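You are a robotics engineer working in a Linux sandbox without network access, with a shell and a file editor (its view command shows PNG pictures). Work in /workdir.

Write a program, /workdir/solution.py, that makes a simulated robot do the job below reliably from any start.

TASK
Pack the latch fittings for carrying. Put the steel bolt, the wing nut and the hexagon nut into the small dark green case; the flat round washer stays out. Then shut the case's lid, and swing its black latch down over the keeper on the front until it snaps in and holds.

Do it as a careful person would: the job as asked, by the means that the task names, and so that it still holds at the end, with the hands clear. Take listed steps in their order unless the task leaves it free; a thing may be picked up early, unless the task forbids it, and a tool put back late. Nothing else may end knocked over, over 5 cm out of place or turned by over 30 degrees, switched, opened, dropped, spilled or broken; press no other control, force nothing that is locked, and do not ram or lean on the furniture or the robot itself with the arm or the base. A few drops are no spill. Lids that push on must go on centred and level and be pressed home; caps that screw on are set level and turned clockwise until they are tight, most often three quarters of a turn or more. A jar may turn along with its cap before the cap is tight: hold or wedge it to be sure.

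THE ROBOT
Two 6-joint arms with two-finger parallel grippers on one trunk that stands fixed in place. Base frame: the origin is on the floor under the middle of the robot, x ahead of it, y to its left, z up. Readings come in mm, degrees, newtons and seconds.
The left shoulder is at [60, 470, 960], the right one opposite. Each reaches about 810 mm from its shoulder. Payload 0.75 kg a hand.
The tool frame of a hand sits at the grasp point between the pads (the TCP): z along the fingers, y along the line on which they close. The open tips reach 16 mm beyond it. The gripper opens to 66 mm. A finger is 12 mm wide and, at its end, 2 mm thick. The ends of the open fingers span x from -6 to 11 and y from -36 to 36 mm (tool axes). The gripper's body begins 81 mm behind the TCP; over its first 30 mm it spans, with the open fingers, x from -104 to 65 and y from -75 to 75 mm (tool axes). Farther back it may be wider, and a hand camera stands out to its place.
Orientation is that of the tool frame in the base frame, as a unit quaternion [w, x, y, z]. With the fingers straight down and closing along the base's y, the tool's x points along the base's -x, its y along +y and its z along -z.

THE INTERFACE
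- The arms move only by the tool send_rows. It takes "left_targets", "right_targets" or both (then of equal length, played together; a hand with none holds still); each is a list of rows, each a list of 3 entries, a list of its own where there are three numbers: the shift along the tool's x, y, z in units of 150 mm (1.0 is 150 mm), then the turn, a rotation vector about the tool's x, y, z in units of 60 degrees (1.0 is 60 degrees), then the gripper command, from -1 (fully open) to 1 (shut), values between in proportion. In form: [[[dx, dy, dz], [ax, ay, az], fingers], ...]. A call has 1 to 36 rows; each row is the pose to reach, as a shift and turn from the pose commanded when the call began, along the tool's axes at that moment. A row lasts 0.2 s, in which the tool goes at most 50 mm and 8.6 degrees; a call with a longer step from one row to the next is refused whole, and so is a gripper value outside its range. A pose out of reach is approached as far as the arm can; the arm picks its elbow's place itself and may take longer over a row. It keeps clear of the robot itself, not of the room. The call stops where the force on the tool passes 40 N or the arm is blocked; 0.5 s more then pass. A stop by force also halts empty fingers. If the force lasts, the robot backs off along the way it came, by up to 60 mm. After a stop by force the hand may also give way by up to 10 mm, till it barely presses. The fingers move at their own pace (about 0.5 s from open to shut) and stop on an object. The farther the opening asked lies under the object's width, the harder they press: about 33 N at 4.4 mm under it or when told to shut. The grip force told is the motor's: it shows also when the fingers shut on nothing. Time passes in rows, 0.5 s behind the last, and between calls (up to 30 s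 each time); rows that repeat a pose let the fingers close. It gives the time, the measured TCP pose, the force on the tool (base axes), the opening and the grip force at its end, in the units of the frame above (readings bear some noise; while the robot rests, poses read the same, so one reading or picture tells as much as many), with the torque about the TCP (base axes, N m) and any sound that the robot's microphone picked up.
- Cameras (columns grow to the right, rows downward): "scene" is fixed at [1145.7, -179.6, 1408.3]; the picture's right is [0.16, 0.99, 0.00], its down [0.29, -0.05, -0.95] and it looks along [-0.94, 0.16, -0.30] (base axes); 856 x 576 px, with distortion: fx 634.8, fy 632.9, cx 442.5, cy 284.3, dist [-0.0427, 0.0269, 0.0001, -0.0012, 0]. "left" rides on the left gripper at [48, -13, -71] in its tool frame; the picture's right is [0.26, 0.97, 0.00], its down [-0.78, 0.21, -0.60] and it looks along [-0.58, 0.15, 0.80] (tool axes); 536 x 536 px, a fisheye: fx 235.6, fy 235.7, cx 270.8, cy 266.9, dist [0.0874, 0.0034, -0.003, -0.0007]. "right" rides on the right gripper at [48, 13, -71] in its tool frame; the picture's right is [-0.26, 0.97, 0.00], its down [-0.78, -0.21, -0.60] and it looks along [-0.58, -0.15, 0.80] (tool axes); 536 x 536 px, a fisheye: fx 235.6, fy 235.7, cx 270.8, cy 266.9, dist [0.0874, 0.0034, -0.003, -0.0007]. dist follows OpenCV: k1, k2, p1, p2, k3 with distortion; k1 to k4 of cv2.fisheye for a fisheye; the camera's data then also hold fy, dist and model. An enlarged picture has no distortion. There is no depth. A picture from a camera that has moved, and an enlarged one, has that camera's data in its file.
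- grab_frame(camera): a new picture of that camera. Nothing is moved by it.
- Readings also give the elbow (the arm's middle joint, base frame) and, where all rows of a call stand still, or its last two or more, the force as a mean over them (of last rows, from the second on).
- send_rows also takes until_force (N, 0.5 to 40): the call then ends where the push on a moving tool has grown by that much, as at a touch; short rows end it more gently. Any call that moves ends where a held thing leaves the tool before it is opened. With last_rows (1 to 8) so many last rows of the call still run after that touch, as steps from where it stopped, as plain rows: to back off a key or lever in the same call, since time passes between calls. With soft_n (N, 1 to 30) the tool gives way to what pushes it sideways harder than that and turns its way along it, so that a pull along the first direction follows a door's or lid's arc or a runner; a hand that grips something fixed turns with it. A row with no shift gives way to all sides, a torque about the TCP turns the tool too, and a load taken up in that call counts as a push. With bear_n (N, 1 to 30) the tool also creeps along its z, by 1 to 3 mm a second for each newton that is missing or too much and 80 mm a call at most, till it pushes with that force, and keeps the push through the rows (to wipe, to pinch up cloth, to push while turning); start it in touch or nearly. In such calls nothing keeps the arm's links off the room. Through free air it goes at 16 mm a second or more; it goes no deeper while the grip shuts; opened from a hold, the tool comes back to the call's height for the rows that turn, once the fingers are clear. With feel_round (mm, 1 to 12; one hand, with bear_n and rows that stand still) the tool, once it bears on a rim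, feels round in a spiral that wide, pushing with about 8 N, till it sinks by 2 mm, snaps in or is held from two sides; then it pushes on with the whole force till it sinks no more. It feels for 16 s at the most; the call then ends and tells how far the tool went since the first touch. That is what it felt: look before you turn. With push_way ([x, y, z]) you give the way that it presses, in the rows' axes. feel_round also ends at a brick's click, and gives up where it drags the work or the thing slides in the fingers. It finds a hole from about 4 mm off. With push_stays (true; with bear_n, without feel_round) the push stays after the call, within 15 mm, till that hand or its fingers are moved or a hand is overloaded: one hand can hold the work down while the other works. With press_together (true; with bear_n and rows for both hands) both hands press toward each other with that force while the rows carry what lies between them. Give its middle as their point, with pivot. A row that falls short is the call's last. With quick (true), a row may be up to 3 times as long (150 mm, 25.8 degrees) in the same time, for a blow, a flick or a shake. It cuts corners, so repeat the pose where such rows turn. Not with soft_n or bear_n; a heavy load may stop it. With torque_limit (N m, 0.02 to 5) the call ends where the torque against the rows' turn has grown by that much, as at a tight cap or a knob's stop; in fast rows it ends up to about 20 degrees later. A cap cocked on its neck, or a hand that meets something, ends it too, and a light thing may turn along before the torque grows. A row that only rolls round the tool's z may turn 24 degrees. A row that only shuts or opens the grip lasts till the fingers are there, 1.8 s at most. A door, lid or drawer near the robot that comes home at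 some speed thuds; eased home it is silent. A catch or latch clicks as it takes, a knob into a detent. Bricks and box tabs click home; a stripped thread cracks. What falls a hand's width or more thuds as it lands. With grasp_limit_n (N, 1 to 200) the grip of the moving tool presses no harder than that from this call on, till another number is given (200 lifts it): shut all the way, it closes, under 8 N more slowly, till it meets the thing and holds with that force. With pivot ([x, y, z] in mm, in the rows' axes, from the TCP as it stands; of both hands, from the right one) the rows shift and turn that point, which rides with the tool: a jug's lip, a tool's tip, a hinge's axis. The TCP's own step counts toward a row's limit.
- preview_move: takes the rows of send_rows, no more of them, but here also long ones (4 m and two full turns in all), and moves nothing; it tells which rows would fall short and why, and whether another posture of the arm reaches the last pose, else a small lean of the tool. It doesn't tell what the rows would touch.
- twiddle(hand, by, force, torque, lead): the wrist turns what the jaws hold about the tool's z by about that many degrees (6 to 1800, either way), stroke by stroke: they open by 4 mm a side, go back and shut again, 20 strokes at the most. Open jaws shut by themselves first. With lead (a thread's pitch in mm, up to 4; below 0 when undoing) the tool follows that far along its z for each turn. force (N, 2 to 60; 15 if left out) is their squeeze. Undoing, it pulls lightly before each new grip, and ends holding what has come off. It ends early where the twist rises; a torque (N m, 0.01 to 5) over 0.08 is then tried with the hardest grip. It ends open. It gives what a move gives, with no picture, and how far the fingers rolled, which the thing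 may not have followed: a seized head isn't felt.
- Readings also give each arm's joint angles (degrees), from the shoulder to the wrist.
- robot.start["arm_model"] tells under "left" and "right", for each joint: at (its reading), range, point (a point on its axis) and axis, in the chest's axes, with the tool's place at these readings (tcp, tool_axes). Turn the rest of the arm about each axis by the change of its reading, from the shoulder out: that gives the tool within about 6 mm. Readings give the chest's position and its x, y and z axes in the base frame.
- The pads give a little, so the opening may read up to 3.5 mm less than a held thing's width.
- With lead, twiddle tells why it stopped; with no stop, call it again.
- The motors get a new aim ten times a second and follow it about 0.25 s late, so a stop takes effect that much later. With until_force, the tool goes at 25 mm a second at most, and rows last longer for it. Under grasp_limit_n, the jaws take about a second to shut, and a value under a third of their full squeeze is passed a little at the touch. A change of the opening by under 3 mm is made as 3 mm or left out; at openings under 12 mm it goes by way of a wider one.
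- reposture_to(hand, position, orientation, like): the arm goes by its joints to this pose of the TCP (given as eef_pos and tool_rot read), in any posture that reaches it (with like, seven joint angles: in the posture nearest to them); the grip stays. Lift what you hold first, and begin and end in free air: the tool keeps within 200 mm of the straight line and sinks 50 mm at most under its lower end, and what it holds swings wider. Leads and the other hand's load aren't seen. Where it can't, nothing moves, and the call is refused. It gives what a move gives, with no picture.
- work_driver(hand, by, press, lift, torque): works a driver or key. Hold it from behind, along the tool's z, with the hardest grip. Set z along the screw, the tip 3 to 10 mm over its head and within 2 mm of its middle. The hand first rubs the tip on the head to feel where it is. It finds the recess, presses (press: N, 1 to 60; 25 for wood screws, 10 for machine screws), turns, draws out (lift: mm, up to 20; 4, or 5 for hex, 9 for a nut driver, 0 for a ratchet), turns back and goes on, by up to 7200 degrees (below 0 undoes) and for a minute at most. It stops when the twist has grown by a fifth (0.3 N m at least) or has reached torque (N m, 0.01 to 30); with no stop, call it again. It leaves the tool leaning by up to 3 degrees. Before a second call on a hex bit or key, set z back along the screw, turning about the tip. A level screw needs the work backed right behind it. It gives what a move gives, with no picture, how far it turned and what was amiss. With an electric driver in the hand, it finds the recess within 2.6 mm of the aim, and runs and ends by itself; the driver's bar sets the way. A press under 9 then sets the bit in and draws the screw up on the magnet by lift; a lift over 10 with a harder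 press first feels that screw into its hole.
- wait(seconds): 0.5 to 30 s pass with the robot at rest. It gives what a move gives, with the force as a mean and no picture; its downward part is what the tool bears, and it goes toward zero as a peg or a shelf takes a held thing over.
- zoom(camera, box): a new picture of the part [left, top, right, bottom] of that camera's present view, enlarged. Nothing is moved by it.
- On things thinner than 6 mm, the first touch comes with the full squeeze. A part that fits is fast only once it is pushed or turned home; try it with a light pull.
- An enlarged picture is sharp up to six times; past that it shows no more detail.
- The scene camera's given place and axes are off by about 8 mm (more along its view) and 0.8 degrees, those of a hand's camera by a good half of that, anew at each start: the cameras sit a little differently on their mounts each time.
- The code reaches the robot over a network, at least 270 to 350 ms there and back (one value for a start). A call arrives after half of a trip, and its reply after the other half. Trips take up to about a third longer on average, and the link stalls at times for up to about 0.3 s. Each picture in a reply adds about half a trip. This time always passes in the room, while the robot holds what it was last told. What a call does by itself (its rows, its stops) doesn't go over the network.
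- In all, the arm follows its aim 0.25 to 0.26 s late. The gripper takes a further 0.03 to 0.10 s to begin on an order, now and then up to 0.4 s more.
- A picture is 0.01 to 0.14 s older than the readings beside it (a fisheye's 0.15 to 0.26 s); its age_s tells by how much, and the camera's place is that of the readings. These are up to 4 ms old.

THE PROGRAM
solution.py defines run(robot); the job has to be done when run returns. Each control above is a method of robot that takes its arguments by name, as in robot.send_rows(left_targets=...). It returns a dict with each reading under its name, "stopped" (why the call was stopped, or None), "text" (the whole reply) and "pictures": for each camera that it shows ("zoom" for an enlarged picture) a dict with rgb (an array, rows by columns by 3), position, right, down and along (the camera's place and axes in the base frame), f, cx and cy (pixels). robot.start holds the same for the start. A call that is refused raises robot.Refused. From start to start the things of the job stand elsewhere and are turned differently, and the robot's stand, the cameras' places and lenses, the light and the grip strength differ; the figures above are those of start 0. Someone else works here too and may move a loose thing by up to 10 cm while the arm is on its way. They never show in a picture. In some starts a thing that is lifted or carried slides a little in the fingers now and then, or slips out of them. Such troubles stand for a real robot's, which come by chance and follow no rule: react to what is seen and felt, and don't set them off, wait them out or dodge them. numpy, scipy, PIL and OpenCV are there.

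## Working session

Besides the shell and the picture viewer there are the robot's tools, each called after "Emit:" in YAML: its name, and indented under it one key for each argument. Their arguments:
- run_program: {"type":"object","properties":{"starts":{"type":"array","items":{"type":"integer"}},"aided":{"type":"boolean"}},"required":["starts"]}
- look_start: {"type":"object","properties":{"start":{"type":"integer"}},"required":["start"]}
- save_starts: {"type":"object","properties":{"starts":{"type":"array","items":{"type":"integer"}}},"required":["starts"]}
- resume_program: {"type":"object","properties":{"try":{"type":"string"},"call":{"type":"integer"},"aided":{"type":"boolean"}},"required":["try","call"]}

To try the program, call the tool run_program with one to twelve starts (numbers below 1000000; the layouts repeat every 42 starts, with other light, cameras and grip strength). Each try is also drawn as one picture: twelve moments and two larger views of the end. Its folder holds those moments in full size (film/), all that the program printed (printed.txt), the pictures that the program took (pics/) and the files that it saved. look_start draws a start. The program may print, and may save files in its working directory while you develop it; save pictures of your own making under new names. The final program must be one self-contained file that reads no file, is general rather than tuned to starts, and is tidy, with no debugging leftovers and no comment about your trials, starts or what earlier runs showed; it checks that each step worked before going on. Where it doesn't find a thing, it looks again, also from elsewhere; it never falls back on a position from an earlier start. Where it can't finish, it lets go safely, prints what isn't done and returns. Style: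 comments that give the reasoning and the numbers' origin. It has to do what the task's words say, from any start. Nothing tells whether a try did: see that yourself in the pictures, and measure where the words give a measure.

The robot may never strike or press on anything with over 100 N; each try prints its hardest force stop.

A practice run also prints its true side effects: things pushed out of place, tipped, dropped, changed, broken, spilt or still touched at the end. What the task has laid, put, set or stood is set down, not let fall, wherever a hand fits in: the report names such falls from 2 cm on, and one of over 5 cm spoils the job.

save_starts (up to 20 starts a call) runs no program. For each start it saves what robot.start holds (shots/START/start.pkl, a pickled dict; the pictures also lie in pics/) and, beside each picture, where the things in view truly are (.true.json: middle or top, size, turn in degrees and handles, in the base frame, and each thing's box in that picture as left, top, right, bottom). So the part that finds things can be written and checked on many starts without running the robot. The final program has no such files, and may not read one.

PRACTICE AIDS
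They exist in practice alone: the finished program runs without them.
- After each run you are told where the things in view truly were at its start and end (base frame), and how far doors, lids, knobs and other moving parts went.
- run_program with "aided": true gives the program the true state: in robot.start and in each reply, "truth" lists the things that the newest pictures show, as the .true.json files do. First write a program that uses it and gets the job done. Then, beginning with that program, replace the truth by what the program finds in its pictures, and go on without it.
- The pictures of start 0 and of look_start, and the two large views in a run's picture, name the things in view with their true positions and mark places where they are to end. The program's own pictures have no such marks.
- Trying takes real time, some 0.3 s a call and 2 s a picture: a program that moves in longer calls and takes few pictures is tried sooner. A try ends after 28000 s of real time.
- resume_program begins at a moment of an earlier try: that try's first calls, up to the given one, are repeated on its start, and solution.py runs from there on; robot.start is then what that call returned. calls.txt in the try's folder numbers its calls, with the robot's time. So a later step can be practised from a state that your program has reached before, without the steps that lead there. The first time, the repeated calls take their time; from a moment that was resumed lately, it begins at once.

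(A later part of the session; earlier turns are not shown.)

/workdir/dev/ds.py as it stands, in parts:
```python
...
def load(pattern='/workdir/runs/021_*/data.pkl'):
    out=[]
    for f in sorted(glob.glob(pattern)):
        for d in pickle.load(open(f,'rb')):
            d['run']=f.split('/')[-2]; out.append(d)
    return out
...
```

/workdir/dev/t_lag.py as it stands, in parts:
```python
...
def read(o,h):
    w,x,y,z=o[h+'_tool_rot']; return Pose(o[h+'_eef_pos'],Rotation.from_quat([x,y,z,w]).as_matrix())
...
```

View /workdir/dev/m0.png

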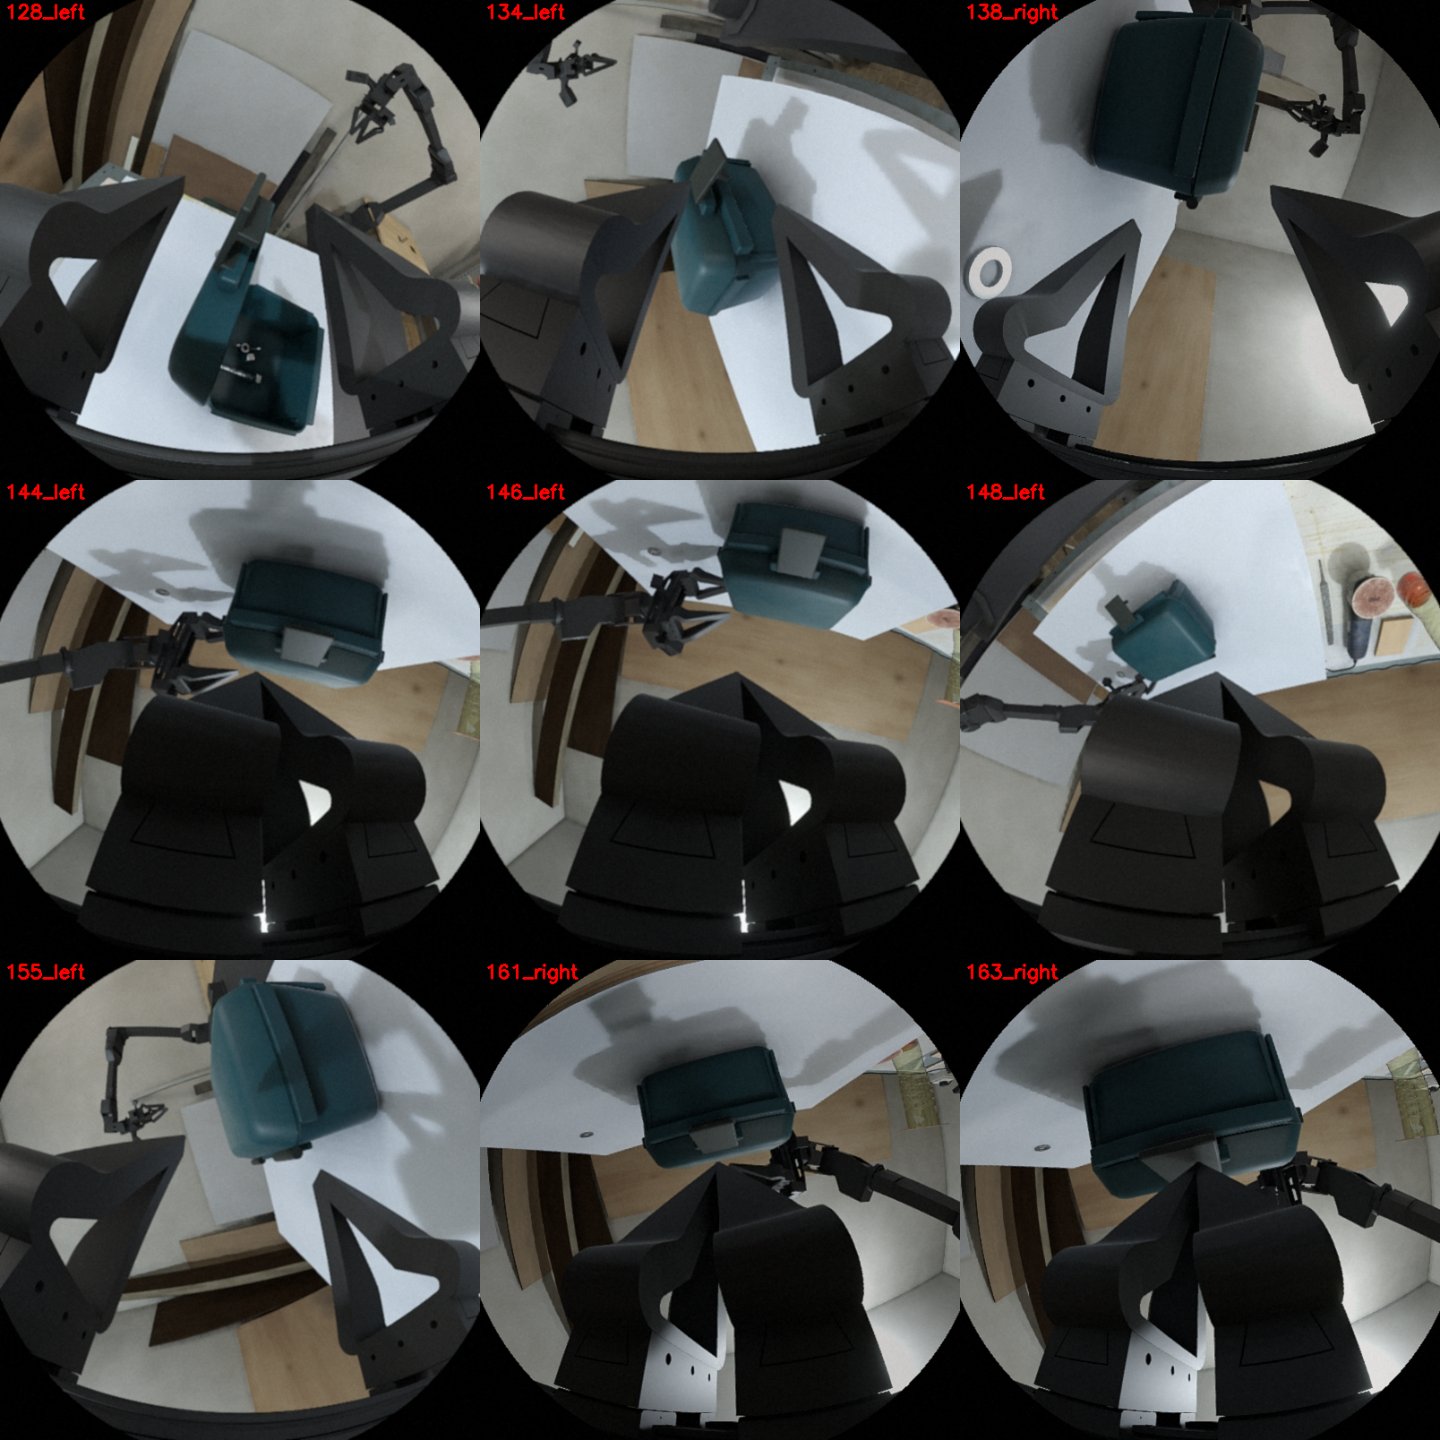

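```bash
cd /workdir && cat dev/build.sh dev/final.sh dev/devlog.py dev/full.py; cat src/b_vision.py
```

```text
#!/bin/sh
cd /workdir && cat src/*.py "$@" > solution.py && python -c "import ast;ast.parse(open('solution.py').read())"
#!/bin/sh
cd /workdir && (cat src/a_doc.txt; cat src/*.py | grep -v '^ *note(') > solution.py && python -c "import ast;ast.parse(open('solution.py').read())"


import pickle, time, traceback, base64, zlib
np.set_printoptions(linewidth=200, suppress=True, precision=1, legacy='1.25')
LOG=open('notes.txt','w'); REC=None; JOB=None; SNAPS={}
def note(*a):
    print(f"[{len(REC.log)-1} p{REC.pics}]",*a,file=LOG,flush=True)
def snapshot(j):
    P=lambda p:(p.p.tolist(),p.R.tolist()); T=lambda d:{n:(SHAPES.index(p.shape) if p.shape in SHAPES else 1,p.place.tolist()) for n,p in d.items()}
    return dict(mean=j.belief.mean.tolist(),cov=j.belief.covariance.tolist(),lid=j.lid,latch=j.latch,at_work=sorted(j.at_work),loose=T(j.loose),packed=T(j.packed),slid=j.slid.tolist(),
        fix=[(P(f),s) for f,s in j.fixtures],sounds=list(j.link.sounds),
        arms={h:dict(command=P(a.command),home=P(a.home),last_look=P(a.last_look),mount=P(a.mount),opening=a.opening,command_known=a.command_known,load=a.load.tolist()) for h,a in j.arms.items()})
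def restore(robot,S,cls):
    start=dict(robot.start); start['pictures']={h:robot.grab_frame(camera=h)['pictures'][h] for h in SHOULDER}; robot.start=start
    j=cls(robot); j.belief.mean=np.array(S['mean']); j.belief.covariance=np.array(S['cov']); j.lid,j.latch,j.at_work,j.slid=S['lid'],S['latch'],set(S['at_work']),np.array(S['slid'])
    j.loose,j.packed=({n:Part(SHAPES[i],p) for n,(i,p) in S[k].items()} for k in ('loose','packed')); j.fixtures=[(Pose(*f),s) for f,s in S['fix']]; j.link.sounds=S['sounds']
    for h,A in S['arms'].items():
        for k,v in A.items(): setattr(j.arms[h],k,Pose(*v) if k in('command','home','last_look','mount') else np.array(v).reshape(-1,3) if k=='load' else v)
    return j
class Rec:
    """dev only: records calls"""
    def __init__(s, robot):
        global REC; REC=s
        s.r=robot; s.start=robot.start; s.Refused=robot.Refused; s.log=[('start',{},{k:v for k,v in robot.start.items() if k!='pictures'})]; s.known={t['name']:t for t in robot.start.get('truth',[])}; s.pics=0
    def __getattr__(s, name):
        def call(**kw):
            if JOB: SNAPS[len(s.log)-1]=snapshot(JOB)
            o=getattr(s.r,name)(**kw); s.log.append((name,kw,{k:v for k,v in o.items() if k!='pictures'})); s.pics+=len(o.get('pictures') or {})
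            for t in o.get('truth') or []:
                k=s.known.get(t['name'])
                if k and t['name'] in ('small case','bolt','nut','wing nut','washer') and name!='send_rows' and (np.linalg.norm(np.subtract(t['centre'],k['centre']))>2.5): note('   TRUE',t['name'],k['centre'],'->',t['centre'],t['yaw'],t['tilt'])
                if name!='send_rows' or not k: s.known[t['name']]=t
            if name=='send_rows':
                e=extra(o)
                if e or o['stopped']: note('   REPLY',o['stopped'],e)
            return o
        return call
    def state(s):
        T={t['name']:t for t in s.log[-1][2].get('truth') or []}
        c=T.get('small case')
        return f"{c and c['centre']} {c and c['yaw']} t{c and c['tilt']} lid {T.get('small case lid',{}).get('now')} latch {T.get('small case latch',{}).get('now')}" if T else ''
    def save(s):
        pickle.dump(s.log,open('log.pkl','wb')); pickle.dump(SNAPS,open('snaps.pkl','wb')); pickle.dump(FITS,open('fits.pkl','wb'))
def extra(o):
    known=('clock','left_','right_','chest','left joints','right joints','stopped','stops so far')
    return [l[:150] for l in o['text'].split('\n') if l and not l.startswith(known)]
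_fit_case=fit_case; FITS=[]
def fit_case(sight,lid,prior,cov,search):
    f=_fit_case(sight,lid,prior,cov,search)
    FITS.append(dict(pic=REC.pics,rgb=sight.picture.rgb.astype(np.uint8),lens={k:v for k,v in vars(sight.picture).items() if k not in('rgb','told')},reading=(sight.reading.p,sight.reading.R),mount=(sight.mount.p,sight.mount.R),gap=sight.gap,error=sight.error,lid=lid,prior=prior,cov=cov,search=search,truth=dict(REC.known),res=f and (f.found,f.seen,f.params)))
    return f
def experiment(body,snap=None):
    def run(robot):
        global JOB
        robot=Rec(robot); t=time.time()
        JOB=restore(robot,pickle.loads(zlib.decompress(base64.b64decode(snap))),Closer) if snap else Closer(robot)
        try: body(JOB,robot)
        except Exception: note(traceback.format_exc()); print('EXC')
        SNAPS[len(robot.log)-1]=snapshot(JOB)
        print(list(JOB.packed),JOB.link.sounds,len(robot.log),robot.pics,round(time.time()-t)); robot.save()
    return run
_run=run
def body(job,robot):
    try:
        for step in (job.survey,job.pack_all,job.shut_lid,job.latch_lid): step()
    except Unfinished as e: note('UNFINISHED',e); print('UNFINISHED',e)
    job.use()
run=experiment(body)


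# ---------------------------------------------------------------------------
# Pictures, and fitting a model's edges to them
# ---------------------------------------------------------------------------

class Picture:
    """A hand camera's picture (fisheye, or an enlarged part without distortion), in the camera's frame."""

    def __init__(self, data):
        self.rgb = np.asarray(data["rgb"], np.float32)
        self.focal = np.array([data["f"], data.get("fy", data["f"])], float)
        self.centre = np.array([data["cx"], data["cy"]], float)
        self.bend = np.array(data["dist"], float) if data.get("model") == "fisheye" else None
        axes = np.array([data["right"], data["down"], data["along"]], float).T
        self.told = Pose(data["position"], Rotation.from_matrix(axes).as_matrix())
        self.size = np.array(self.rgb.shape[1::-1])

    def _stretch(self, angle):
        return 1 + sum(k * angle ** (2 * i + 2) for i, k in enumerate(self.bend))

    def pixels(self, points):
        if self.bend is None:
            return self.centre + self.focal * points[..., :2] / np.maximum(points[..., 2:], 1e-3)
        side = np.maximum(np.linalg.norm(points[..., :2], axis=-1, keepdims=True), 1e-9)
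        angle = np.minimum(np.arctan2(side, points[..., 2:]), 1.6)
        return self.centre + self.focal * points[..., :2] / side * angle * self._stretch(angle)

    def rays(self, pixels):
        xy = (np.asarray(pixels, float) - self.centre) / self.focal
        if self.bend is None:
            return unit(np.concatenate([xy, np.ones_like(xy[..., :1])], -1))
        angle = radius = np.maximum(np.linalg.norm(xy, axis=-1, keepdims=True), 1e-9)
        for _ in range(8):
            angle = radius / self._stretch(angle)
        return np.concatenate([xy / radius * np.sin(angle), np.cos(angle)], -1)

    def shows(self, pixels, border=4):
        inside = np.all((pixels > border) & (pixels < self.size - 1 - border), axis=-1)
        if self.bend is not None:       # the fisheye's round image ends 1.21 focal lengths from its middle
            inside &= np.linalg.norm(pixels - self.centre, axis=-1) < 1.21 * self.focal[0] - border
        return inside


def sample(image, pixels):
    pixels = np.asarray(pixels, np.float32)
    if pixels.size == 0:
        return np.zeros(pixels.shape[:-1] + image.shape[2:], image.dtype)
    rows = pixels.reshape(-1, pixels.shape[-2], 2)
    values = cv2.remap(image, rows, None, cv2.INTER_LINEAR, borderMode=cv2.BORDER_REPLICATE)
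    return values.reshape(pixels.shape[:-1] + image.shape[2:])


def blurred(image, sigma):
    return cv2.GaussianBlur(image, (0, 0), sigma)


def drawn(picture, view, edges):
    """Pixels of edge points and their outward directions; `view` takes the model into the camera's frame."""
    at = picture.pixels(view.out(edges[:, 0]))
    along = unit(picture.pixels(view.out(edges[:, 0] + 0.1 * edges[:, 1])) - at)
    normal = along[:, ::-1] * [1, -1]
    outward = picture.pixels(view.out(edges[:, 0] + 0.1 * edges[:, 2])) - at
    return at, normal * np.sign(np.sum(normal * outward, 1))[:, None]


class Fit:
    """Fits parameters so that a model's edges lie on a picture's edges, within a Gaussian prior.

    view_of(params) is the model's frame as the camera sees it, edges_of(params) gives its visible
    edges, and strength(pixels, normals) tells how much a place looks like such an edge (over 1: it
    does). The search across each edge narrows through `reaches` (pixels). Neighbouring edge points
    err together, so all of them count as no more than `worth` measurements.
    """

    def __init__(self, picture, view_of, edges_of, strength, prior, covariance, start, reaches, worth=40):
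        self.params = np.array(start, float)
        self.covariance, self.found, self.seen, self.surprise = covariance, 0, 0, np.inf
        weight = np.linalg.inv(covariance)
        for reach in reaches:
            edges = edges_of(self.params)
            if len(edges) < 10:
                self.found = 0
                return
            at, normal = drawn(picture, view_of(self.params), edges)
            steps = np.linspace(-reach, reach, 8 * int(np.ceil(min(reach, 6))) + 1)
            score = strength(at[:, None] + steps[:, None] * normal[:, None], normal[:, None])
            best = (score * (1 - 0.4 * (steps / reach) ** 2)).argmax(1)
            miss = steps[best]
            visible = picture.shows(at)
            usable = visible & (score.max(1) > 1) & (np.abs(miss) < reach)
            slope = np.stack([np.sum((picture.pixels(view_of(self.params + d).out(edges[:, 0])) - at) * normal, 1)
                              for d in 0.01 * np.eye(len(prior))], 1) / 0.01
            trust = min(1.0, worth / max(usable.sum(), 1)) / (0.25 * reach) ** 2
            change = np.zeros(len(prior))
            for _ in range(4):
                w = trust * usable / (1 + ((miss - slope @ change) / (0.4 * reach)) ** 2) ** 2
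                self.covariance = np.linalg.inv(weight + slope.T @ (slope * w[:, None]))
                change = self.covariance @ (slope.T @ (w * miss) + weight @ (prior - self.params))
            self.params += change
            on_edge = usable & (np.abs(miss - slope @ change) < 0.5 * reach)
            self.found, self.seen = int(on_edge.sum()), int(visible.sum())
        self.surprise = float((self.params - prior) @ weight @ (self.params - prior))

    @property
    def share(self):
        return self.found / max(self.seen, 1)


def grid(*axes):
    return np.stack(np.meshgrid(*axes, indexing="ij"), -1).reshape(-1, len(axes))


def fit_mount(picture, mount, gap):
    """The camera's true seat on the hand, from the outline of the dark fingertips before something pale."""
    gray = blurred(picture.rgb.mean(2), 0.7)
    tips = finger_solids(gap, FINGER[:2])

    def edges_of(params):
        edges = outline(tips, mount.p + params[:3], 1.0)
        return edges[edges[:, 0, 2] > -20]      # not the cut end of the model

    def strength(at, normal):
        return (sample(gray, at + normal) - sample(gray, at - normal)) / 15

    shifts = grid(*[np.arange(-14, 14.1, step) for step in (1, 1, 2)])
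    edges = edges_of(np.zeros(6))[::3]
    inside, outside = (sample(np.log(gray + 15), picture.pixels(mount.into(edges[:, 0] + d * edges[:, 2] - shifts[:, None])))
                       for d in (-1.2, 1.2))
    start = np.r_[shifts[np.clip(outside - inside, -0.5, 0.5).sum(1).argmax()], 0, 0, 0]
    spread = np.array([4, 4, 4, 0.3, 0.3, 0.3])     # the mounting tolerance that the robot's data sheet gives
    return Fit(picture, lambda params: mount.nudged(params).inverse(), edges_of, strength,
               np.zeros(6), np.diag(spread ** 2), start, (6, 4, 3, 2, 2))


class Sight:
    """A picture with the hand's reading and what is believed about that reading's error."""

    def __init__(self, picture, reading, mount, gap, error, covariance):
        self.picture, self.reading, self.mount, self.gap = picture, reading, mount, gap
        self.error, self.covariance = error, covariance
        self.fingers = finger_solids(gap, FINGER + [0, -1.5, 1.5, -1.5, 1.5]) + [Solid(box(-30, 30, -80, 80, -110, -64))]

    def camera(self, error=None):
        return self.reading.nudged(self.error if error is None else error) @ self.mount

    def view(self, params):
        """params: the reading's error (6), then a thing's place on the board (3)."""
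        return self.camera(params[:6]).inverse() @ Pose.on_board(params[6:9])

    def past_fingers(self, points):
        """Which points (camera frame) the hand itself doesn't hide."""
        return first_entry(self.fingers, self.mount.p, self.mount.out(points)) > 1

    def board_points(self, pixels, height=0.0):
        camera = self.camera()
        rays = self.picture.rays(pixels) @ camera.R.T
        return camera.p + rays * (camera.p[2] - BOARD_Z - height) / np.maximum(-rays[..., 2:], 0.02)

    def pixels(self, points):
        return self.picture.pixels(self.camera().into(points))

    def per_mm(self, point):
        """Pixels to a millimetre at a point of an enlarged picture, which is stretched off the camera's axis."""
        seen = self.camera().into(point)
        return self.picture.focal[0] * np.linalg.norm(seen) ** 0.5 / max(seen[2], 0.3 * np.linalg.norm(seen)) ** 1.5

    def board_colour(self):
        """The colour that the white board has in this picture; where it is hidden, that of the pale room."""
        at = self.pixels(grid(np.arange(280, 660, 12), np.arange(-330, 330, 12), [BOARD_Z]))
        colours, everywhere = sample(self.picture.rgb, at[self.picture.shows(at)]), self.picture.rgb[::8, ::8].reshape(-1, 3)
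        colours = colours[colours.sum(1) > 0.55 * np.percentile(everywhere.sum(1), 95)]
        colours = colours if len(colours) > 20 else everywhere
        level = colours.sum(1)
        return np.median(colours[level >= np.percentile(level, 60)], 0)

    def greenness(self, least=1.17):
        """1 on the case's blue-green, 0 on greys and wood, whatever the camera's colour cast. Green is to
        red as 1.4 to 1 on the case, but as little as 1.1 where it is seen aslant and mirrors the room."""
        white = self.board_colour()
        r, g, b = np.moveaxis(blurred(self.picture.rgb, 0.9) * white.mean() / white + 4, 2, 0)
        return np.clip((np.minimum(g, 1.15 * b) / r - least) / 0.2, 0, 1).astype(np.float32)


def case_starts(sight, green, solids, around, yaws, reach):
    """The likeliest places of the case near a guess: green inside its outline and none outside."""
    soft = blurred(green, 2.5)
    shifts = grid(*[np.arange(-reach, reach + 1, 6)] * 2, [0])
    found = []
    for yaw in yaws:
        frame = Pose.on_board([*around, yaw])
        edges = outline(solids, frame.into(sight.camera().p), 10)
        inside, outside = (sight.pixels(frame.out(edges[:, 0] + d * edges[:, 2]) + shifts[:, None]) for d in (-7, 7))
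        score = ((sample(soft, inside) - sample(soft, outside)) * sight.picture.shows(inside)).sum(1)
        found.append((score.max(), [*(around + shifts[score.argmax(), :2]), yaw]))
    return [place for _, place in sorted(found, reverse=True)[:2]]


def fit_case(sight, lid, prior, covariance, search):
    """The best fit of the case's outline, near the prior or (with search) at any green patch."""
    picture, solids = sight.picture, case_solids(lid)
    green, faint, tone = sight.greenness(), sight.greenness(1.07), np.sqrt(blurred(picture.rgb, 0.6))

    def edges_of(params):
        view = sight.view(params)
        edges = outline(solids, view.inverse().p, 3.0)
        return edges[sight.past_fingers(view.out(edges[:, 0]))]

    def strength(at, normal):
        ends_here = np.clip(sample(faint, at - 3 * normal) - sample(faint, at + 2.5 * normal), 0, 0.6)
        return 5 * ends_here * np.linalg.norm(sample(tone, at + 0.75 * normal) - sample(tone, at - 0.75 * normal), axis=-1)

    if search:
        joined = cv2.morphologyEx((green > 0.6).astype(np.uint8), cv2.MORPH_OPEN, np.ones((5, 5)))
        _, _, stats, middles = cv2.connectedComponentsWithStats(cv2.dilate(joined, np.ones((9, 9))))
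        patches = [i for i in 1 + np.argsort(-stats[1:, cv2.CC_STAT_AREA])[:3] if stats[i, cv2.CC_STAT_AREA] > 800]
        starts = [place for i in patches for place in case_starts(
            sight, green, solids, sight.board_points(middles[i], RIM_Z)[:2] - [30, 0], np.arange(-40, 41, 8), 130)]
    else:
        starts = [prior[6:]] + case_starts(sight, green, solids, prior[6:8], [prior[8]], 24)
    fits = [Fit(picture, sight.view, edges_of, strength, prior, covariance, np.r_[prior[:6], start],
                (14, 10, 8, 6, 4, 3, 2, 2)) for start in starts]
    return max(fits, key=lambda fit: fit.found, default=None)
```

```bash
cd /workdir && dev/build.sh dev/devlog.py dev/full.py && wc -l solution.py
```

```text
1971 solution.py
```

Emit:
run_program:
  starts: [3030]
  aided: true

```text
start 3030: the program ran to its end; ended at 373 s after 116 calls; force stops 0; side effects: none; picture: runs/060_start3030/film.png
truly, at the start (base frame, mm): bolt middle [398.0, 203.0, 930.0], turned 134.0 degrees; small case middle [421.0, 49.0, 958.0], turned -98.0 degrees; wing nut middle [378.0, -183.0, 931.0], turned -48.0 degrees; nut middle [340.0, 192.0, 925.0], turned 52.0 degrees; small case lid middle [523.0, 34.0, 1054.0], turned to 105.0 degrees (shut 0.0, open 105.0); small case latch middle [541.0, 31.0, 1139.0], turned to 80.0 degrees (shut 0.0, open 80.0); glue spreader middle [575.0, 655.0, 1021.0], turned -65.0 degrees; used sanding disc middle [535.0, 505.0, 851.0], turned -90.0 degrees; grinder pad middle [535.0, 505.0, 844.0], turned to 0.0 degrees (shut 0.0, open 360.0); cut-off glue bottle middle [575.0, 655.0, 885.0], turned -90.0 degrees
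truly, at the end (base frame, mm): small case middle [429.0, 52.0, 958.0], turned -97.0 degrees; small case lid middle [434.0, 52.0, 1015.0], turned to -0.0 degrees (shut 0.0, open 105.0); small case latch middle [362.0, 61.0, 987.0], turned to -0.0 degrees (shut 0.0, open 80.0); glue spreader middle [575.0, 655.0, 1021.0], turned -65.0 degrees; used sanding disc middle [535.0, 505.0, 851.0], turned -90.0 degrees; grinder pad middle [535.0, 505.0, 844.0], turned to 0.0 degrees (shut 0.0, open 360.0); cut-off glue bottle middle [575.0, 655.0, 885.0], turned -90.0 degrees
truly, parts that move: small case lid turns from 0 (shut) to 105 (open) degrees: 105 at the start, -0 to 105 on the way, -0 at the end; small case latch turns from 0 (shut) to 80 (open) degrees: 80 at the start, -0 to 80 on the way, -0 at the end; grinder pad turns from 0 (shut) to 360 (open) degrees: 0 at the start, 0 to 0 on the way, 0 at the end
['bolt', 'wing nut', 'nut'] ['click'] 117 41 540
```

```bash
cd /workdir && tail -30 runs/060_start3030/notes.txt | cut -c1-260; cat > solution.py <<'E'
def run(robot):
    s = robot.start
    for h in ("left", "right"):
        print(h, s[h + "_eef_pos"], s[h + "_tool_rot"], s[h + "_finger_gap"], s[h + "_ft_force"])
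    r = robot.grab_frame(camera="scene")
    for t in r.get("truth", []):
        if "case" in t["name"] or "washer" in t["name"]:
            print(t["name"], t["centre"], t.get("yaw"))
    robot.grab_frame(camera="right")
E
```

```text
[70 p23] examine left [375.  116.5] []
[71 p24] examine left [324.  377.5] []
[72 p25] examine left [ 268.5 -126.5] []
[73 p26] examine left [573.  389.5] []
[74 p27] examine left [690.  311.5] []
[77 p28] case right 0 [(105.0, 236, 261)] (1, array([-0.3,  1.7,  2.8,  0. , -0.2,  0.1,  0.4, -0.1,  0.1]))
[78 p29] examine right [556.5  47.5] []
[79 p30] examine right [ 430.5 -149. ] []
[80 p31] examine right [ 567. -218.] []
[81 p32] examine right [316.5 -45.5] []
[82 p33] examine right [ 661.5 -314. ] []
[83 p34] examine right [ 664.5 -216.5] []
[84 p35] examine right [ 504. -113.] [('washer', False, 7.0, array([ 509. , -109.4,    0.3]), 9)]
[84 p35] face 0 [-10.   0. -16.]
[84 p35] sweep left 0.3 37 14 [ 15.1   9.  -18.6  15.3]
[87 p36] case left 0 [(105.0, 206, 237)] (1, array([ 1.4, -0.1, -3.4, -0.2, -0.3,  0.4,  0.8, -0.5, -0.3]))
[89 p37] case left 0 [(105.0, 90, 123)] (0, array([ 0.5, -0.5,  0. , -0. ,  0. , -0. , -0. ,  0.2, -0.1]))
[94 p38] case left 0 [(0, 125, 152), (105.0, 80, 237)] (1, array([-1.1, -0. ,  0.6,  0.6,  0.3, -0.1,  0.5, -0.2,  0.1]))
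[94 p38] latch right [(0.0, 40, 6), (0.0, 59, 13)]
[97 p39] case right 0 [(0, 167, 233)] (1, array([ 1.8, -0. ,  0.3, -1. ,  0.9, -0.3,  0.5,  0.9,  0. ]))
[101 p40] case left 0 [(0, 162, 237)] (2, array([-0.5, -0. , -0.2, -0.1, -1.1,  0. ,  0.2,  0.2, -0.2]))
[103 p41] case left 0 [(0, 145, 171)] (1, array([-0. ,  0.2, -0.2, -0. , -0.4,  0. , -0. , -0.1, -0.1]))
[105 p41]   squeeze 0 (array([-76.,  -4.,  50.]), array([  2., -16.,  -3.])) (array([59.,  1., 83.]), array([-20., -14.,  -0.])) [426.0, 48.0, 958.0] -98.0 t0 lid -0.0 latch 5.7
[106 p41]   squeeze 5 (array([-75.,  -1.,  51.]), array([ -0., -16.,  -2.])) (array([58.,  3., 83.]), array([-5., -9.,  2.])) [427.0, 48.0, 958.0] -97.0 t0 lid -0.0 latch 5.3
[107 p41]   squeeze 10 (array([-74.,   1.,  52.]), array([ -5., -13.,  -4.])) (array([58.,  4., 83.]), array([-13., -17.,   3.])) [427.0, 49.0, 958.0] -97.0 t0 lid -0.0 latch 5.0
[108 p41]   squeeze 15 (array([-73.,   4.,  51.]), array([ -9., -16.,  -2.])) (array([58.,  5., 83.]), array([ -7., -18.,   4.])) [428.0, 49.0, 958.0] -96.0 t0 lid -0.0 latch 4.5
[109 p41]   squeeze 21 (array([-73.,   6.,  50.]), array([-13., -15.,  -2.])) (array([58.,  7., 83.]), array([ -1., -16.,   6.])) [428.0, 51.0, 958.0] -96.0 t0 lid -0.0 latch 4.0
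[110 p41]    REPLY None ['heard: click']
[110 p41]   squeeze 26 (array([-70.,  10.,  48.]), array([-16., -14.,  -2.])) (array([58.,  7., 83.]), array([  9., -14.,   6.])) [429.0, 52.0, 959.0] -96.0 t0 lid -0.0 latch -0.0
[111 p41]   released (array([-70.,  10.,  48.]), array([  2., -10.,  -2.])) (array([59.,  7., 80.]), array([-9., -6.,  1.])) [430.0, 52.0, 958.0] -97.0 t0 lid -0.0 latch -0.0
```

Emit:
resume_program:
  try: "059_start3030"
  call: 109
  aided: true

```text
start 3030: the program ran to its end; ended at 320 s after 2 calls; force stops 0; side effects: none; picture: runs/061_start3030/film.png
truly, at the start (base frame, mm): bolt middle [398.0, 203.0, 930.0], turned 134.0 degrees; small case middle [421.0, 49.0, 958.0], turned -98.0 degrees; wing nut middle [378.0, -183.0, 931.0], turned -48.0 degrees; nut middle [340.0, 192.0, 925.0], turned 52.0 degrees; small case lid middle [523.0, 34.0, 1054.0], turned to 105.0 degrees (shut 0.0, open 105.0); small case latch middle [541.0, 31.0, 1139.0], turned to 80.0 degrees (shut 0.0, open 80.0); glue spreader middle [575.0, 655.0, 1021.0], turned -65.0 degrees; used sanding disc middle [535.0, 505.0, 851.0], turned -90.0 degrees; grinder pad middle [535.0, 505.0, 844.0], turned to 0.0 degrees (shut 0.0, open 360.0); cut-off glue bottle middle [575.0, 655.0, 885.0], turned -90.0 degrees
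truly, at the end (base frame, mm): bolt middle [439.0, 65.0, 934.0], turned -9.0 degrees; small case middle [421.0, 48.0, 958.0], turned -98.0 degrees; nut middle [430.0, 42.0, 933.0], turned -165.0 degrees; small case lid middle [426.0, 48.0, 1015.0], turned to -0.0 degrees (shut 0.0, open 105.0); small case latch middle [340.0, 60.0, 1008.0], turned to 74.1 degrees (shut 0.0, open 80.0); washer middle [500.0, -110.0, 922.0], turned -90.0 degrees; laminated sleeve middle [483.0, 77.0, 835.0], turned -86.0 degrees; glue spreader middle [575.0, 655.0, 1021.0], turned -65.0 degrees; used sanding disc middle [535.0, 505.0, 851.0], turned -90.0 degrees; grinder pad middle [535.0, 505.0, 844.0], turned to 0.0 degrees (shut 0.0, open 360.0); laminate chip middle [720.0, -300.0, 751.0], turned 50.0 degrees; cut-off glue bottle middle [575.0, 655.0, 885.0], turned -90.0 degrees
truly, parts that move: small case lid turns from 0 (shut) to 105 (open) degrees: 105 at the start, -0 to 105 on the way, -0 at the end; small case latch turns from 0 (shut) to 80 (open) degrees: 80 at the start, 74.1 to 80 on the way, 74.1 at the end; grinder pad turns from 0 (shut) to 360 (open) degrees: 0 at the start, 0 to 0 on the way, 0 at the end
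left [297.2, 471.0, 1155.6] [0.0, 0.045, 0.999, -0.001] 42.0 [-0.5, -0.7, -9.8]
right [479.1, -78.2, 1015.0] [0.068, -0.225, 0.71, 0.664] 66.0 [-17.9, -7.4, 2.1]
small case [421.0, 48.0, 958.0] -98.0
small case lid [426.0, 48.0, 1015.0] None
small case latch [340.0, 60.0, 1008.0] None
washer [500.0, -110.0, 922.0] -90.0
```

Emit:
resume_program:
  try: "059_start3030"
  call: 110
  aided: true

```text
start 3030: the program ran to its end; ended at 323 s after 2 calls; force stops 0; side effects: bit case was pushed out of place; bit case lid is still touched; picture: runs/062_start3030/film.png
truly, at the start (base frame, mm): bolt middle [398.0, 203.0, 930.0], turned 134.0 degrees; small case middle [421.0, 49.0, 958.0], turned -98.0 degrees; wing nut middle [378.0, -183.0, 931.0], turned -48.0 degrees; nut middle [340.0, 192.0, 925.0], turned 52.0 degrees; small case lid middle [523.0, 34.0, 1054.0], turned to 105.0 degrees (shut 0.0, open 105.0); small case latch middle [541.0, 31.0, 1139.0], turned to 80.0 degrees (shut 0.0, open 80.0); glue spreader middle [575.0, 655.0, 1021.0], turned -65.0 degrees; used sanding disc middle [535.0, 505.0, 851.0], turned -90.0 degrees; grinder pad middle [535.0, 505.0, 844.0], turned to 0.0 degrees (shut 0.0, open 360.0); cut-off glue bottle middle [575.0, 655.0, 885.0], turned -90.0 degrees
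truly, at the end (base frame, mm): small case middle [412.0, 103.0, 958.0], turned -82.0 degrees; small case lid middle [417.0, 104.0, 1015.0], turned to -0.0 degrees (shut 0.0, open 105.0); small case latch middle [331.0, 92.0, 1008.0], turned to 74.1 degrees (shut 0.0, open 80.0); washer middle [500.0, -110.0, 922.0], turned -90.0 degrees; laminated sleeve middle [483.0, 77.0, 835.0], turned -86.0 degrees; glue spreader middle [575.0, 655.0, 1021.0], turned -65.0 degrees; used sanding disc middle [535.0, 505.0, 851.0], turned -90.0 degrees; grinder pad middle [535.0, 505.0, 844.0], turned to 0.0 degrees (shut 0.0, open 360.0); cut-off glue bottle middle [575.0, 655.0, 885.0], turned -90.0 degrees
truly, parts that move: small case lid turns from 0 (shut) to 105 (open) degrees: 105 at the start, -0 to 105 on the way, -0 at the end; small case latch turns from 0 (shut) to 80 (open) degrees: 80 at the start, 74.1 to 80 on the way, 74.1 at the end; grinder pad turns from 0 (shut) to 360 (open) degrees: 0 at the start, 0 to 0 on the way, 0 at the end
left [297.3, 471.0, 1155.3] [0.0, 0.045, 0.999, -0.001] 42.0 [-0.8, -1.2, -8.4]
right [492.4, 24.5, 1002.0] [0.073, -0.235, 0.708, 0.662] 66.0 [-22.5, -17.0, 1.6]
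small case [412.0, 103.0, 958.0] -82.0
small case lid [417.0, 104.0, 1015.0] None
small case latch [331.0, 92.0, 1008.0] None
washer [500.0, -110.0, 922.0] -90.0
```

```bash
cd /workdir && cp dev/final_v2.py solution.py && ls -d runs/06*
```

```text
runs/060_start3030
runs/061_start3030
runs/062_start3030
```

```bash
cd /workdir && cat > dev/t_3030.py <<'E'
import pickle, json, sys
sys.path.insert(0,'dev')
src=open('dev/final_v2.py').read()
exec(src)
np.set_printoptions(linewidth=200, suppress=True, precision=1)
log=pickle.load(open('runs/060_start3030/log.pkl','rb')); snaps=pickle.load(open('runs/060_start3030/snaps.pkl','rb'))
for i in range(94,103):
    o=log[i][2]
    if 'right_eef_pos' in o: print(i,log[i][0],o['right_eef_pos'],o['right_tool_rot'],o['right_ft_force'])
    S=snaps[i]; print('    mean',np.array(S['mean'])[:3],np.array(S['mean'])[15:])
print(snaps[97]['arms']['right']['mount'])
E
python dev/t_3030.py; cat src/c_room.py; sed -n 80,243p src/a_geometry.py
```

```text
    mean [427.7  46.9  -7.8] [ 0.1 -0.3 -0.1 -0.8 -1.9 -2.   0.8 -1.3 -2.3 -0.1 -0.2  0.1]
95 send_rows [293.3, -465.3, 1159.3] [-0.026, 0.015, 0.999, 0.012] [11.1, 0.5, 8.9]
    mean [427.7  46.9  -7.8] [ 0.1 -0.3 -0.1 -0.8 -1.9 -2.   0.8 -1.3 -2.3 -0.1 -0.2  0.1]
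96 send_rows [479.3, -79.7, 1027.5] [0.076, -0.23, 0.716, 0.655] [-17.2, -9.6, 0.8]
    mean [427.7  46.9  -7.8] [ 0.1 -0.3 -0.1 -0.8 -1.9 -2.   0.8 -1.3 -2.3 -0.1 -0.2  0.1]
    mean [428.2  47.9  -7.7] [ 0.1 -0.4  0.3 -0.7 -2.5 -1.6  1.6 -1.6 -0.1 -0.7  0.2  0.4]
98 send_rows [491.9, 23.9, 1007.1] [0.079, -0.237, 0.711, 0.657] [-23.1, -14.7, 1.1]
    mean [428.2  47.9  -7.7] [ 0.1 -0.4  0.3 -0.7 -2.5 -1.6  1.6 -1.6 -0.1 -0.7  0.2  0.4]
99 send_rows [485.4, 25.2, 1010.9] [0.08, -0.238, 0.707, 0.661] [25.6, 16.5, -2.9]
    mean [428.2  47.9  -7.7] [ 0.1 -0.4  0.3 -0.7 -2.5 -1.6  1.6 -1.6 -0.1 -0.7  0.2  0.4]
100 send_rows [484.9, 25.2, 1011.0] [0.079, -0.237, 0.707, 0.662] [25.7, 15.4, -4.5]
    mean [428.2  47.9  -7.7] [ 0.1 -0.4  0.3 -0.7 -2.5 -1.6  1.6 -1.6 -0.1 -0.7  0.2  0.4]
    mean [428.4  48.1  -7.9] [ 0.1 -0.4  0.3 -0.7 -2.6 -1.7  1.4 -1.6  0.2 -0.7  0.2  0.3]
102 send_rows [484.9, 25.2, 1011.0] [0.079, -0.237, 0.707, 0.662] [24.9, 15.5, -4.2]
    mean [428.4  48.1  -7.9] [ 0.1 -0.4  0.3 -0.7 -2.6 -1.7  1.4 -1.6  0.2 -0.7  0.2  0.3]
([51.98764444049404, 13.235306622905286, -70.22535409227692], [[-0.25698051713456604, -0.7711054299396604, -0.5825439294429415], [0.9664158736136834, -0.20577591189141117, -0.1539371083032269], [-0.0011717682160994351, -0.6025385381889113, 0.7980889279750837]])


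# ---------------------------------------------------------------------------
# Keeping clear: the hand as points, the things on the board as blocks
# ---------------------------------------------------------------------------

def skin(corners, step):
    """Points over the faces of a solid with eight corners, ordered as box() gives them."""
    corners = np.reshape(corners, (2, 2, 2, 3))
    lengths = [np.linalg.norm(np.diff(corners, axis=k), axis=-1).max() for k in range(3)]
    at = grid(*[np.linspace(0, 1, int(np.ceil(length / step)) + 1) for length in lengths])
    at = at[np.any((at == 0) | (at == 1), 1)]
    return np.einsum("ni,nj,nk,ijkd->nd", *[np.c_[1 - at[:, k], at[:, k]] for k in range(3)], corners)


# The gripper behind its fingers (tool frame), measured on pictures and checked against the data sheet.
HAND_BODY = np.concatenate([skin(box(*sides), 12) for sides in (
    (-25, 25, -76, 76, -100, -65), (-35, 35, -76, 76, -108, -100),      # the fingers' rail and its plate
    (35, 66, -25, 25, -92, -68), (-104, -35, -23, 23, -135, -85),       # the two cameras
    (-35, 25, -28, 28, -225, -108))])                                   # the wrist
FINGER_SKIN = np.concatenate([skin([(x, y, z) for z, x0, x1, y0, y1 in pair for x in (x0, x1) for y in (y0, y1)], step)
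                              for pair, step in zip(zip(FINGER, FINGER[1:]), (4, 7, 10))])


def hand_points(gap):
    finger = FINGER_SKIN + [0, gap / 2, 0]
    return np.concatenate([finger, finger * [1, -1, 1], HAND_BODY])


CAVITY = (-47, 56, -66, 66, -100, 500)      # inside the walls; the height over the floor is planned apart
BENCH_TOOLS = (-150, 400, 430, 900, -200, 110)      # from the case's place: the tall things left of the board


class Room:
    """What stands on the board: the case with its lid and latch, and other blocks as (frame, sides)."""

    def __init__(self, case, lid, latch, blocks=()):
        self.case = case
        self.blocks = [(case @ lid_frame(lid), (-56, 66, -75, 75, RIM_Z, LID_TOP_Z), 8)]
        if latch is not None:
            self.blocks.append((case @ latch_frame(lid, latch), (-71, -57, -16, 16, 43, 90), 0))
        self.blocks += [(frame, sides, 0) for frame, sides in blocks]

    def distance(self, points):
        local = self.case.into(points)
        tray = np.maximum(block_distance(local, (-57, 65, -77.6, 77.6, -50, RIM_Z + 7), 7), local[..., 2] - RIM_Z)
        nearest = [np.maximum(tray, -block_distance(local, CAVITY, 8)),
                   block_distance(local, (-65, -50, -63, 63, 64, RIM_Z)),       # the keeper
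                   block_distance(local, (65, 73, -64, 64, 72, 80))]            # the hinge
        return np.min(nearest + [block_distance(frame.into(points), *block) for frame, *block in self.blocks], axis=0)

    def slack(self, pose, points):
        """The least room round these tool points. The farther from the fingertips, the less surely
        their place is known (about 3 degrees), and only the tips may come down to the board."""
        placed, back = pose.out(points), np.sqrt((points - TIP) ** 2 @ np.ones(3))
        over_board = np.where(points[:, 2] < -20, placed[:, 2] - BOARD_Z, np.inf)
        return float((np.minimum(self.distance(placed), over_board) - 0.05 * back).min())


DOWN = np.diag([-1.0, 1.0, -1.0])


def pointing(azimuth, tilt, roll=0.0):
    """A tool orientation: fingers leaning out of straight down by `tilt`, toward `azimuth`."""
    return turn([0, 0, azimuth]) @ turn([0, -tilt, 0]) @ DOWN @ turn([0, 0, roll])


def at_tip(point, R):
    """The tool's pose with the middle of its fingertips at this point."""
    return Pose(np.asarray(point, float) - R @ TIP, R)


def bearing(hand, point):
    x, y = np.asarray(point[:2]) - SHOULDER[hand][:2]
    return np.degrees(np.arctan2(y, x))


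def freedom(hand, pose):
    """How well the arm reaches a pose: the least margin (mm or degrees) to its stretched length,
    to the ends of its joints and to the straight wrist, where the forearm would have to spin."""
    q, spare = inverse(hand, pose)
    return min(spare, q[1] + 80, 165 - q[2], 160 - abs(q[3]), 2 * (q[4] - 8), 133 - q[4], 175 - abs(q[5]))


def eased(count):
    return (1 - np.cos(np.linspace(0, np.pi, count + 1)[1:])) / 2


def joint_path(hand, stations, stride):
    """Poses along straight lines in joint space, which keep the wrist off its ends, with steps of at
    most `stride` mm and 7 degrees (a row may have 50 mm and 8.6 degrees)."""
    path = []
    angles = [inverse(hand, pose)[0] for pose in stations]
    for start, end in zip(angles, angles[1:]):
        count = 2
        while True:
            leg = [forward(hand, start + share * (end - start))[0] for share in np.r_[0, eased(count)]]
            steps = np.array([a.twist_to(b) for a, b in zip(leg, leg[1:])])
            excess = max(np.linalg.norm(steps[:, :3], axis=1).max() / stride, np.linalg.norm(steps[:, 3:], axis=1).max() / 7)
            if excess <= 1:
                break
            count = int(count * excess) + 1
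        path += leg[1:]
    return path


def drawn_back(hand, pose, rise):
    """A pose higher up, pulled toward the shoulder as far as the reach demands."""
    inward = -turn([0, 0, bearing(hand, pose.p)])[:, 0]
    for back in range(0, 300, 15):
        raised = pose.shifted(rise * UP + back * inward)
        if inverse(hand, raised)[1] > 10:
            break
    return raised


def route(hand, start, goal, points, room):
    """Stations from start to goal: the plainest way that keeps clear, else the clearest one."""
    ends = [(pose.p, room.slack(pose, points) - 3) for pose in (start, goal)]

    def spare(pose):        # 25 mm of room is wanted, but less near an end that hasn't as much
        return room.slack(pose, points) - min(25, *(slack + 0.2 * np.linalg.norm(pose.p - p) for p, slack in ends))

    leaves, arrives = ([[], [pose.shifted(-70 * pose.R[:, 2])]] + [[drawn_back(hand, pose, rise)] for rise in (50, 110, 190)]
                       + [[pose.shifted(-90 * pose.R[:, 2]), drawn_back(hand, pose.shifted(-90 * pose.R[:, 2]), 130)]]
                       for pose in (start, goal))
    ways = [[start, *leave, *arrive[::-1], goal] for leave in leaves for arrive in arrives
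            if all(freedom(hand, pose) > 0 for pose in leave + arrive)]
    ways.sort(key=lambda way: sum(np.linalg.norm(a.p - b.p) + 30 for a, b in zip(way, way[1:])))
    best = (-np.inf, ways[0])
    for way in ways:
        least = min(map(spare, joint_path(hand, way, 25)))
        if least >= 0:
            return way
        best = max(best, (least, way), key=lambda entry: entry[0])
    return best[1]
                          for i, (corners, beside) in enumerate(zip(hull.simplices, hull.neighbors))
                          for k, j in enumerate(beside)
                          if j > i and self.faces[i, :3] @ self.faces[j, :3] < 0.99999])
        self.ends, self.sides = self.points[edges[:, :2]], edges[:, 2:]

    def rim(self, eye, step, creases=False):
        """Points on the outline (and on sharp creases that face the eye), with the direction along
        it and the one out of the piece."""
        facing = (self.faces[:, :3] @ eye + self.faces[:, 3] > 0)[self.sides]
        on_rim = facing[:, 0] != facing[:, 1]
        if creases:
            on_rim |= facing.all(1) & (np.prod(self.faces[self.sides, :3], 1).sum(1) < 0.6)
        ends, sides = self.ends[on_rim], self.sides[on_rim]
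        reach = np.r_[0, np.cumsum(np.linalg.norm(ends[:, 1] - ends[:, 0], axis=1))]
        at = np.arange(step / 2, reach[-1], step)
        edge = np.searchsorted(reach, at) - 1
        along = unit(ends[edge, 1] - ends[edge, 0])
        points = ends[edge, 0] + along * (at - reach[edge])[:, None]
        outward = unit(np.cross(along, points - eye))
        outward *= np.sign(np.sum(outward * self.faces[sides[edge], :3].sum(1), 1))[:, None]
        return points, along, outward

    def entry(self, eye, points):
        """Where the ray from the eye through each point enters the piece: 1 at the point, inf if it misses."""
        rate = (points - eye) @ self.planes[:, :3].T
        at = -(self.planes[:, :3] @ eye + self.planes[:, 3]) / np.where(np.abs(rate) < 1e-9, 1e-9, rate)
        enters = np.where(rate < 0, at, 0).max(1)
        return np.where(enters < np.where(rate >= 0, at, np.inf).min(1), enters, np.inf)


def first_entry(solids, eye, points):
    return np.min([np.full(len(points), np.inf)] + [s.entry(eye, points) for s in solids], axis=0)


def outline(solids, eye, step):
    """The outline of several pieces together, as an array of (point, along, outward)."""
    pieces = []
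    for solid in solids:
        rim = np.stack(solid.rim(eye, step), 1)
        others = [s for s in solids if s is not solid]
        pieces.append(rim[np.isinf(first_entry(others, eye, rim[:, 0] + 0.3 * step * rim[:, 2]))])
    return np.concatenate(pieces)


def box(x0, x1, y0, y1, z0, z1):
    return np.array([(x, y, z) for x in (x0, x1) for y in (y0, y1) for z in (z0, z1)], float)


def block_distance(points, sides, radius=0.0):
    """How far points lie outside a block (x from, x to, y from, ...) with rounded edges; negative inside."""
    beyond = [np.abs(points[..., k] - (low + high) / 2) - ((high - low) / 2 - radius)
              for k, (low, high) in enumerate(zip(sides[0::2], sides[1::2]))]
    outside = np.sqrt(sum(np.maximum(b, 0) ** 2 for b in beyond))
    return outside + np.minimum(np.maximum.reduce(beyond), 0) - radius


def rounded_rectangle(x0, x1, half_width, radius, z):
    y = half_width - radius
    corners = ((x1 - radius, y, 0), (x0 + radius, y, 90), (x0 + radius, -y, 180), (x1 - radius, -y, 270))
    return [(cx + radius * np.cos(a), cy + radius * np.sin(a), z)
            for cx, cy, start in corners for a in np.radians(start + np.linspace(0, 90, 5))]


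def shell(z_rim, z_end, taper, fillet):
    """One half of the case: a rounded tray that narrows from its rim to its closed end."""
    points = rounded_rectangle(-55.6, 65, 75.1, 14.5, z_rim)
    for a in np.radians([0, 30, 60, 90]):
        cut = fillet * (1 - np.cos(a))
        z = z_end + np.sign(z_rim - z_end) * fillet * (1 - np.sin(a))
        points += rounded_rectangle(-55.6 + taper + cut, 65 - taper - cut, 75.1 - taper - cut, 14.5 - cut, z)
    return np.array(points)


# The case, measured on enlarged pictures. Its frame stands on the board under its middle, with x
# from the keeper to the hinge. Lid and latch are given as they lie when shut.
HINGE = np.array([69.0, 0.0, 76.0])
LATCH_PIVOT = np.array([-61.0, 0.0, 86.0])
LID_OPEN, LATCH_OPEN = 105.0, 80.0
RIM_Z, LID_TOP_Z, FLOOR_Z = 75.0, 101.0, 3.0
BODY = [Solid(p) for p in (
    shell(RIM_Z, 0, 5.3, 7.4),
    box(-65, -50, -63, 63, 64, RIM_Z),              # the keeper
    box(-43, 53, -77.6, 77.6, 63.5, RIM_Z),         # ledges along the sides
    box(-56, -50, 63, 67.5, 12, 62), box(-56, -50, -67.5, -63, 12, 62))]   # ribs on the front
LID = [shell(75.8, LID_TOP_Z, 6.6, 12), box(-64.6, -50, -21.5, 21.5, 81, 90)]
LATCH = [box(-71, -67.3, -16, 16, 43, 87.5), box(-67.3, -57.5, -16, 16, 56, 59)]


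def lid_frame(lid):
    R = turn([0, lid, 0])
    return Pose(HINGE - R @ HINGE, R)


def latch_frame(lid, latch):
    R = turn([0, latch, 0])
    return lid_frame(lid) @ Pose(LATCH_PIVOT - R @ LATCH_PIVOT, R)


def case_solids(lid):
    return BODY + [Solid(lid_frame(lid).out(p)) for p in LID]


def latch_solids(lid, latch):
    return [Solid(latch_frame(lid, latch).out(p)) for p in LATCH]


# A finger in the tool frame, measured on the hand cameras' pictures: sections (z, x from, x to,
# y from, y to), with y counted outward from the pad. The middle of the tips lies beside the TCP.
FINGER = np.array([(16, -0.1, 9.8, 0.2, 1.9), (-24, -14, 18.5, 3.6, 19.3), (-54, -26, 27, 4, 27), (-70, -26, 24, 4, 27)])
TIP = np.array([4.9, 0.0, 16.0])
FULL_GAP = 66.0


def finger_solids(gap, sections):
    return [Solid([(x, side * (gap / 2 + y), z) for z, x0, x1, y0, y1 in sections for x in (x0, x1) for y in (y0, y1)])
            for side in (1, -1)]


# ---------------------------------------------------------------------------
# The arms: links of 306, 300 and 200 mm with a spherical wrist, as in the robot's arm model.
# Joint angles are counted as for the right arm; the third, fixed joint is left out.
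# ---------------------------------------------------------------------------

SHOULDER = {"left": np.array([60.0, 470.0, 960.0]), "right": np.array([60.0, -470.0, 960.0])}
UPPER_ARM, FOREARM, WRIST_TO_TCP = np.array([60.0, 0.0, 300.0]), 300.0, 200.0
TOOL_ON_WRIST = np.array([[0.0, 0, 1], [0, 1, 0], [-1, 0, 0]])


def forward(hand, q):
    """The tool's pose, and the axis and a point of each joint."""
    p, R, axes, points = SHOULDER[hand], np.eye(3), [], []
    links = ((2, q[0], 0), (1, q[1], UPPER_ARM), (1, q[2] - 90, [FOREARM, 0, 0]),
             (0, q[3], 0), (1, q[4], 0), (0, q[5], [WRIST_TO_TCP, 0, 0]))
    for axis, angle, link in links:
        axes.append(R[:, axis])
        points.append(p)
        R = R @ turn(np.eye(3)[axis] * angle)
        p = p + R @ (np.zeros(3) + link)
    return Pose(p, R @ TOOL_ON_WRIST), np.array(axes), np.array(points)


def inverse(hand, pose):
    """Joint angles for a pose (elbow up, wrist bent down), and how much shorter the arm is than when
    straight. A pose out of reach is approached as far as the elbow's end allows."""
    wrist = pose.p - WRIST_TO_TCP * pose.R[:, 2] - SHOULDER[hand]
    upper, span = np.linalg.norm(UPPER_ARM), np.linalg.norm(wrist)
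    spare = upper + FOREARM - span
    span = min(span, upper + FOREARM - 6)
    rise = np.degrees(np.arctan2(wrist[2], np.hypot(wrist[0], wrist[1])))
    at_shoulder = np.degrees(np.arccos(np.clip((upper ** 2 + span ** 2 - FOREARM ** 2) / (2 * upper * span), -1, 1)))
    at_wrist = np.degrees(np.arccos(np.clip((FOREARM ** 2 + span ** 2 - upper ** 2) / (2 * FOREARM * span), -1, 1)))
    q0 = np.degrees(np.arctan2(wrist[1], wrist[0]))
    q1 = np.degrees(np.arctan2(UPPER_ARM[2], UPPER_ARM[0])) - rise - at_shoulder
    forearm_dip = at_wrist - rise
    M = (turn([0, 0, q0]) @ turn([0, forearm_dip, 0])).T @ pose.R @ TOOL_ON_WRIST.T
    wrist_angles = np.degrees([np.arctan2(M[1, 0], -M[2, 0]), np.arccos(np.clip(M[0, 0], -1, 1)),
                               np.arctan2(M[0, 1], M[0, 2])])
    return np.r_[q0, q1, forearm_dip - q1 + 90, wrist_angles], spare


def joint_jacobian(hand, q):
    """How a degree at each joint shifts (mm) and turns (degrees) the tool."""
    tool, axes, points = forward(hand, q)
    return np.r_[np.radians(np.cross(axes, tool.p - points)).T, axes.T]
```

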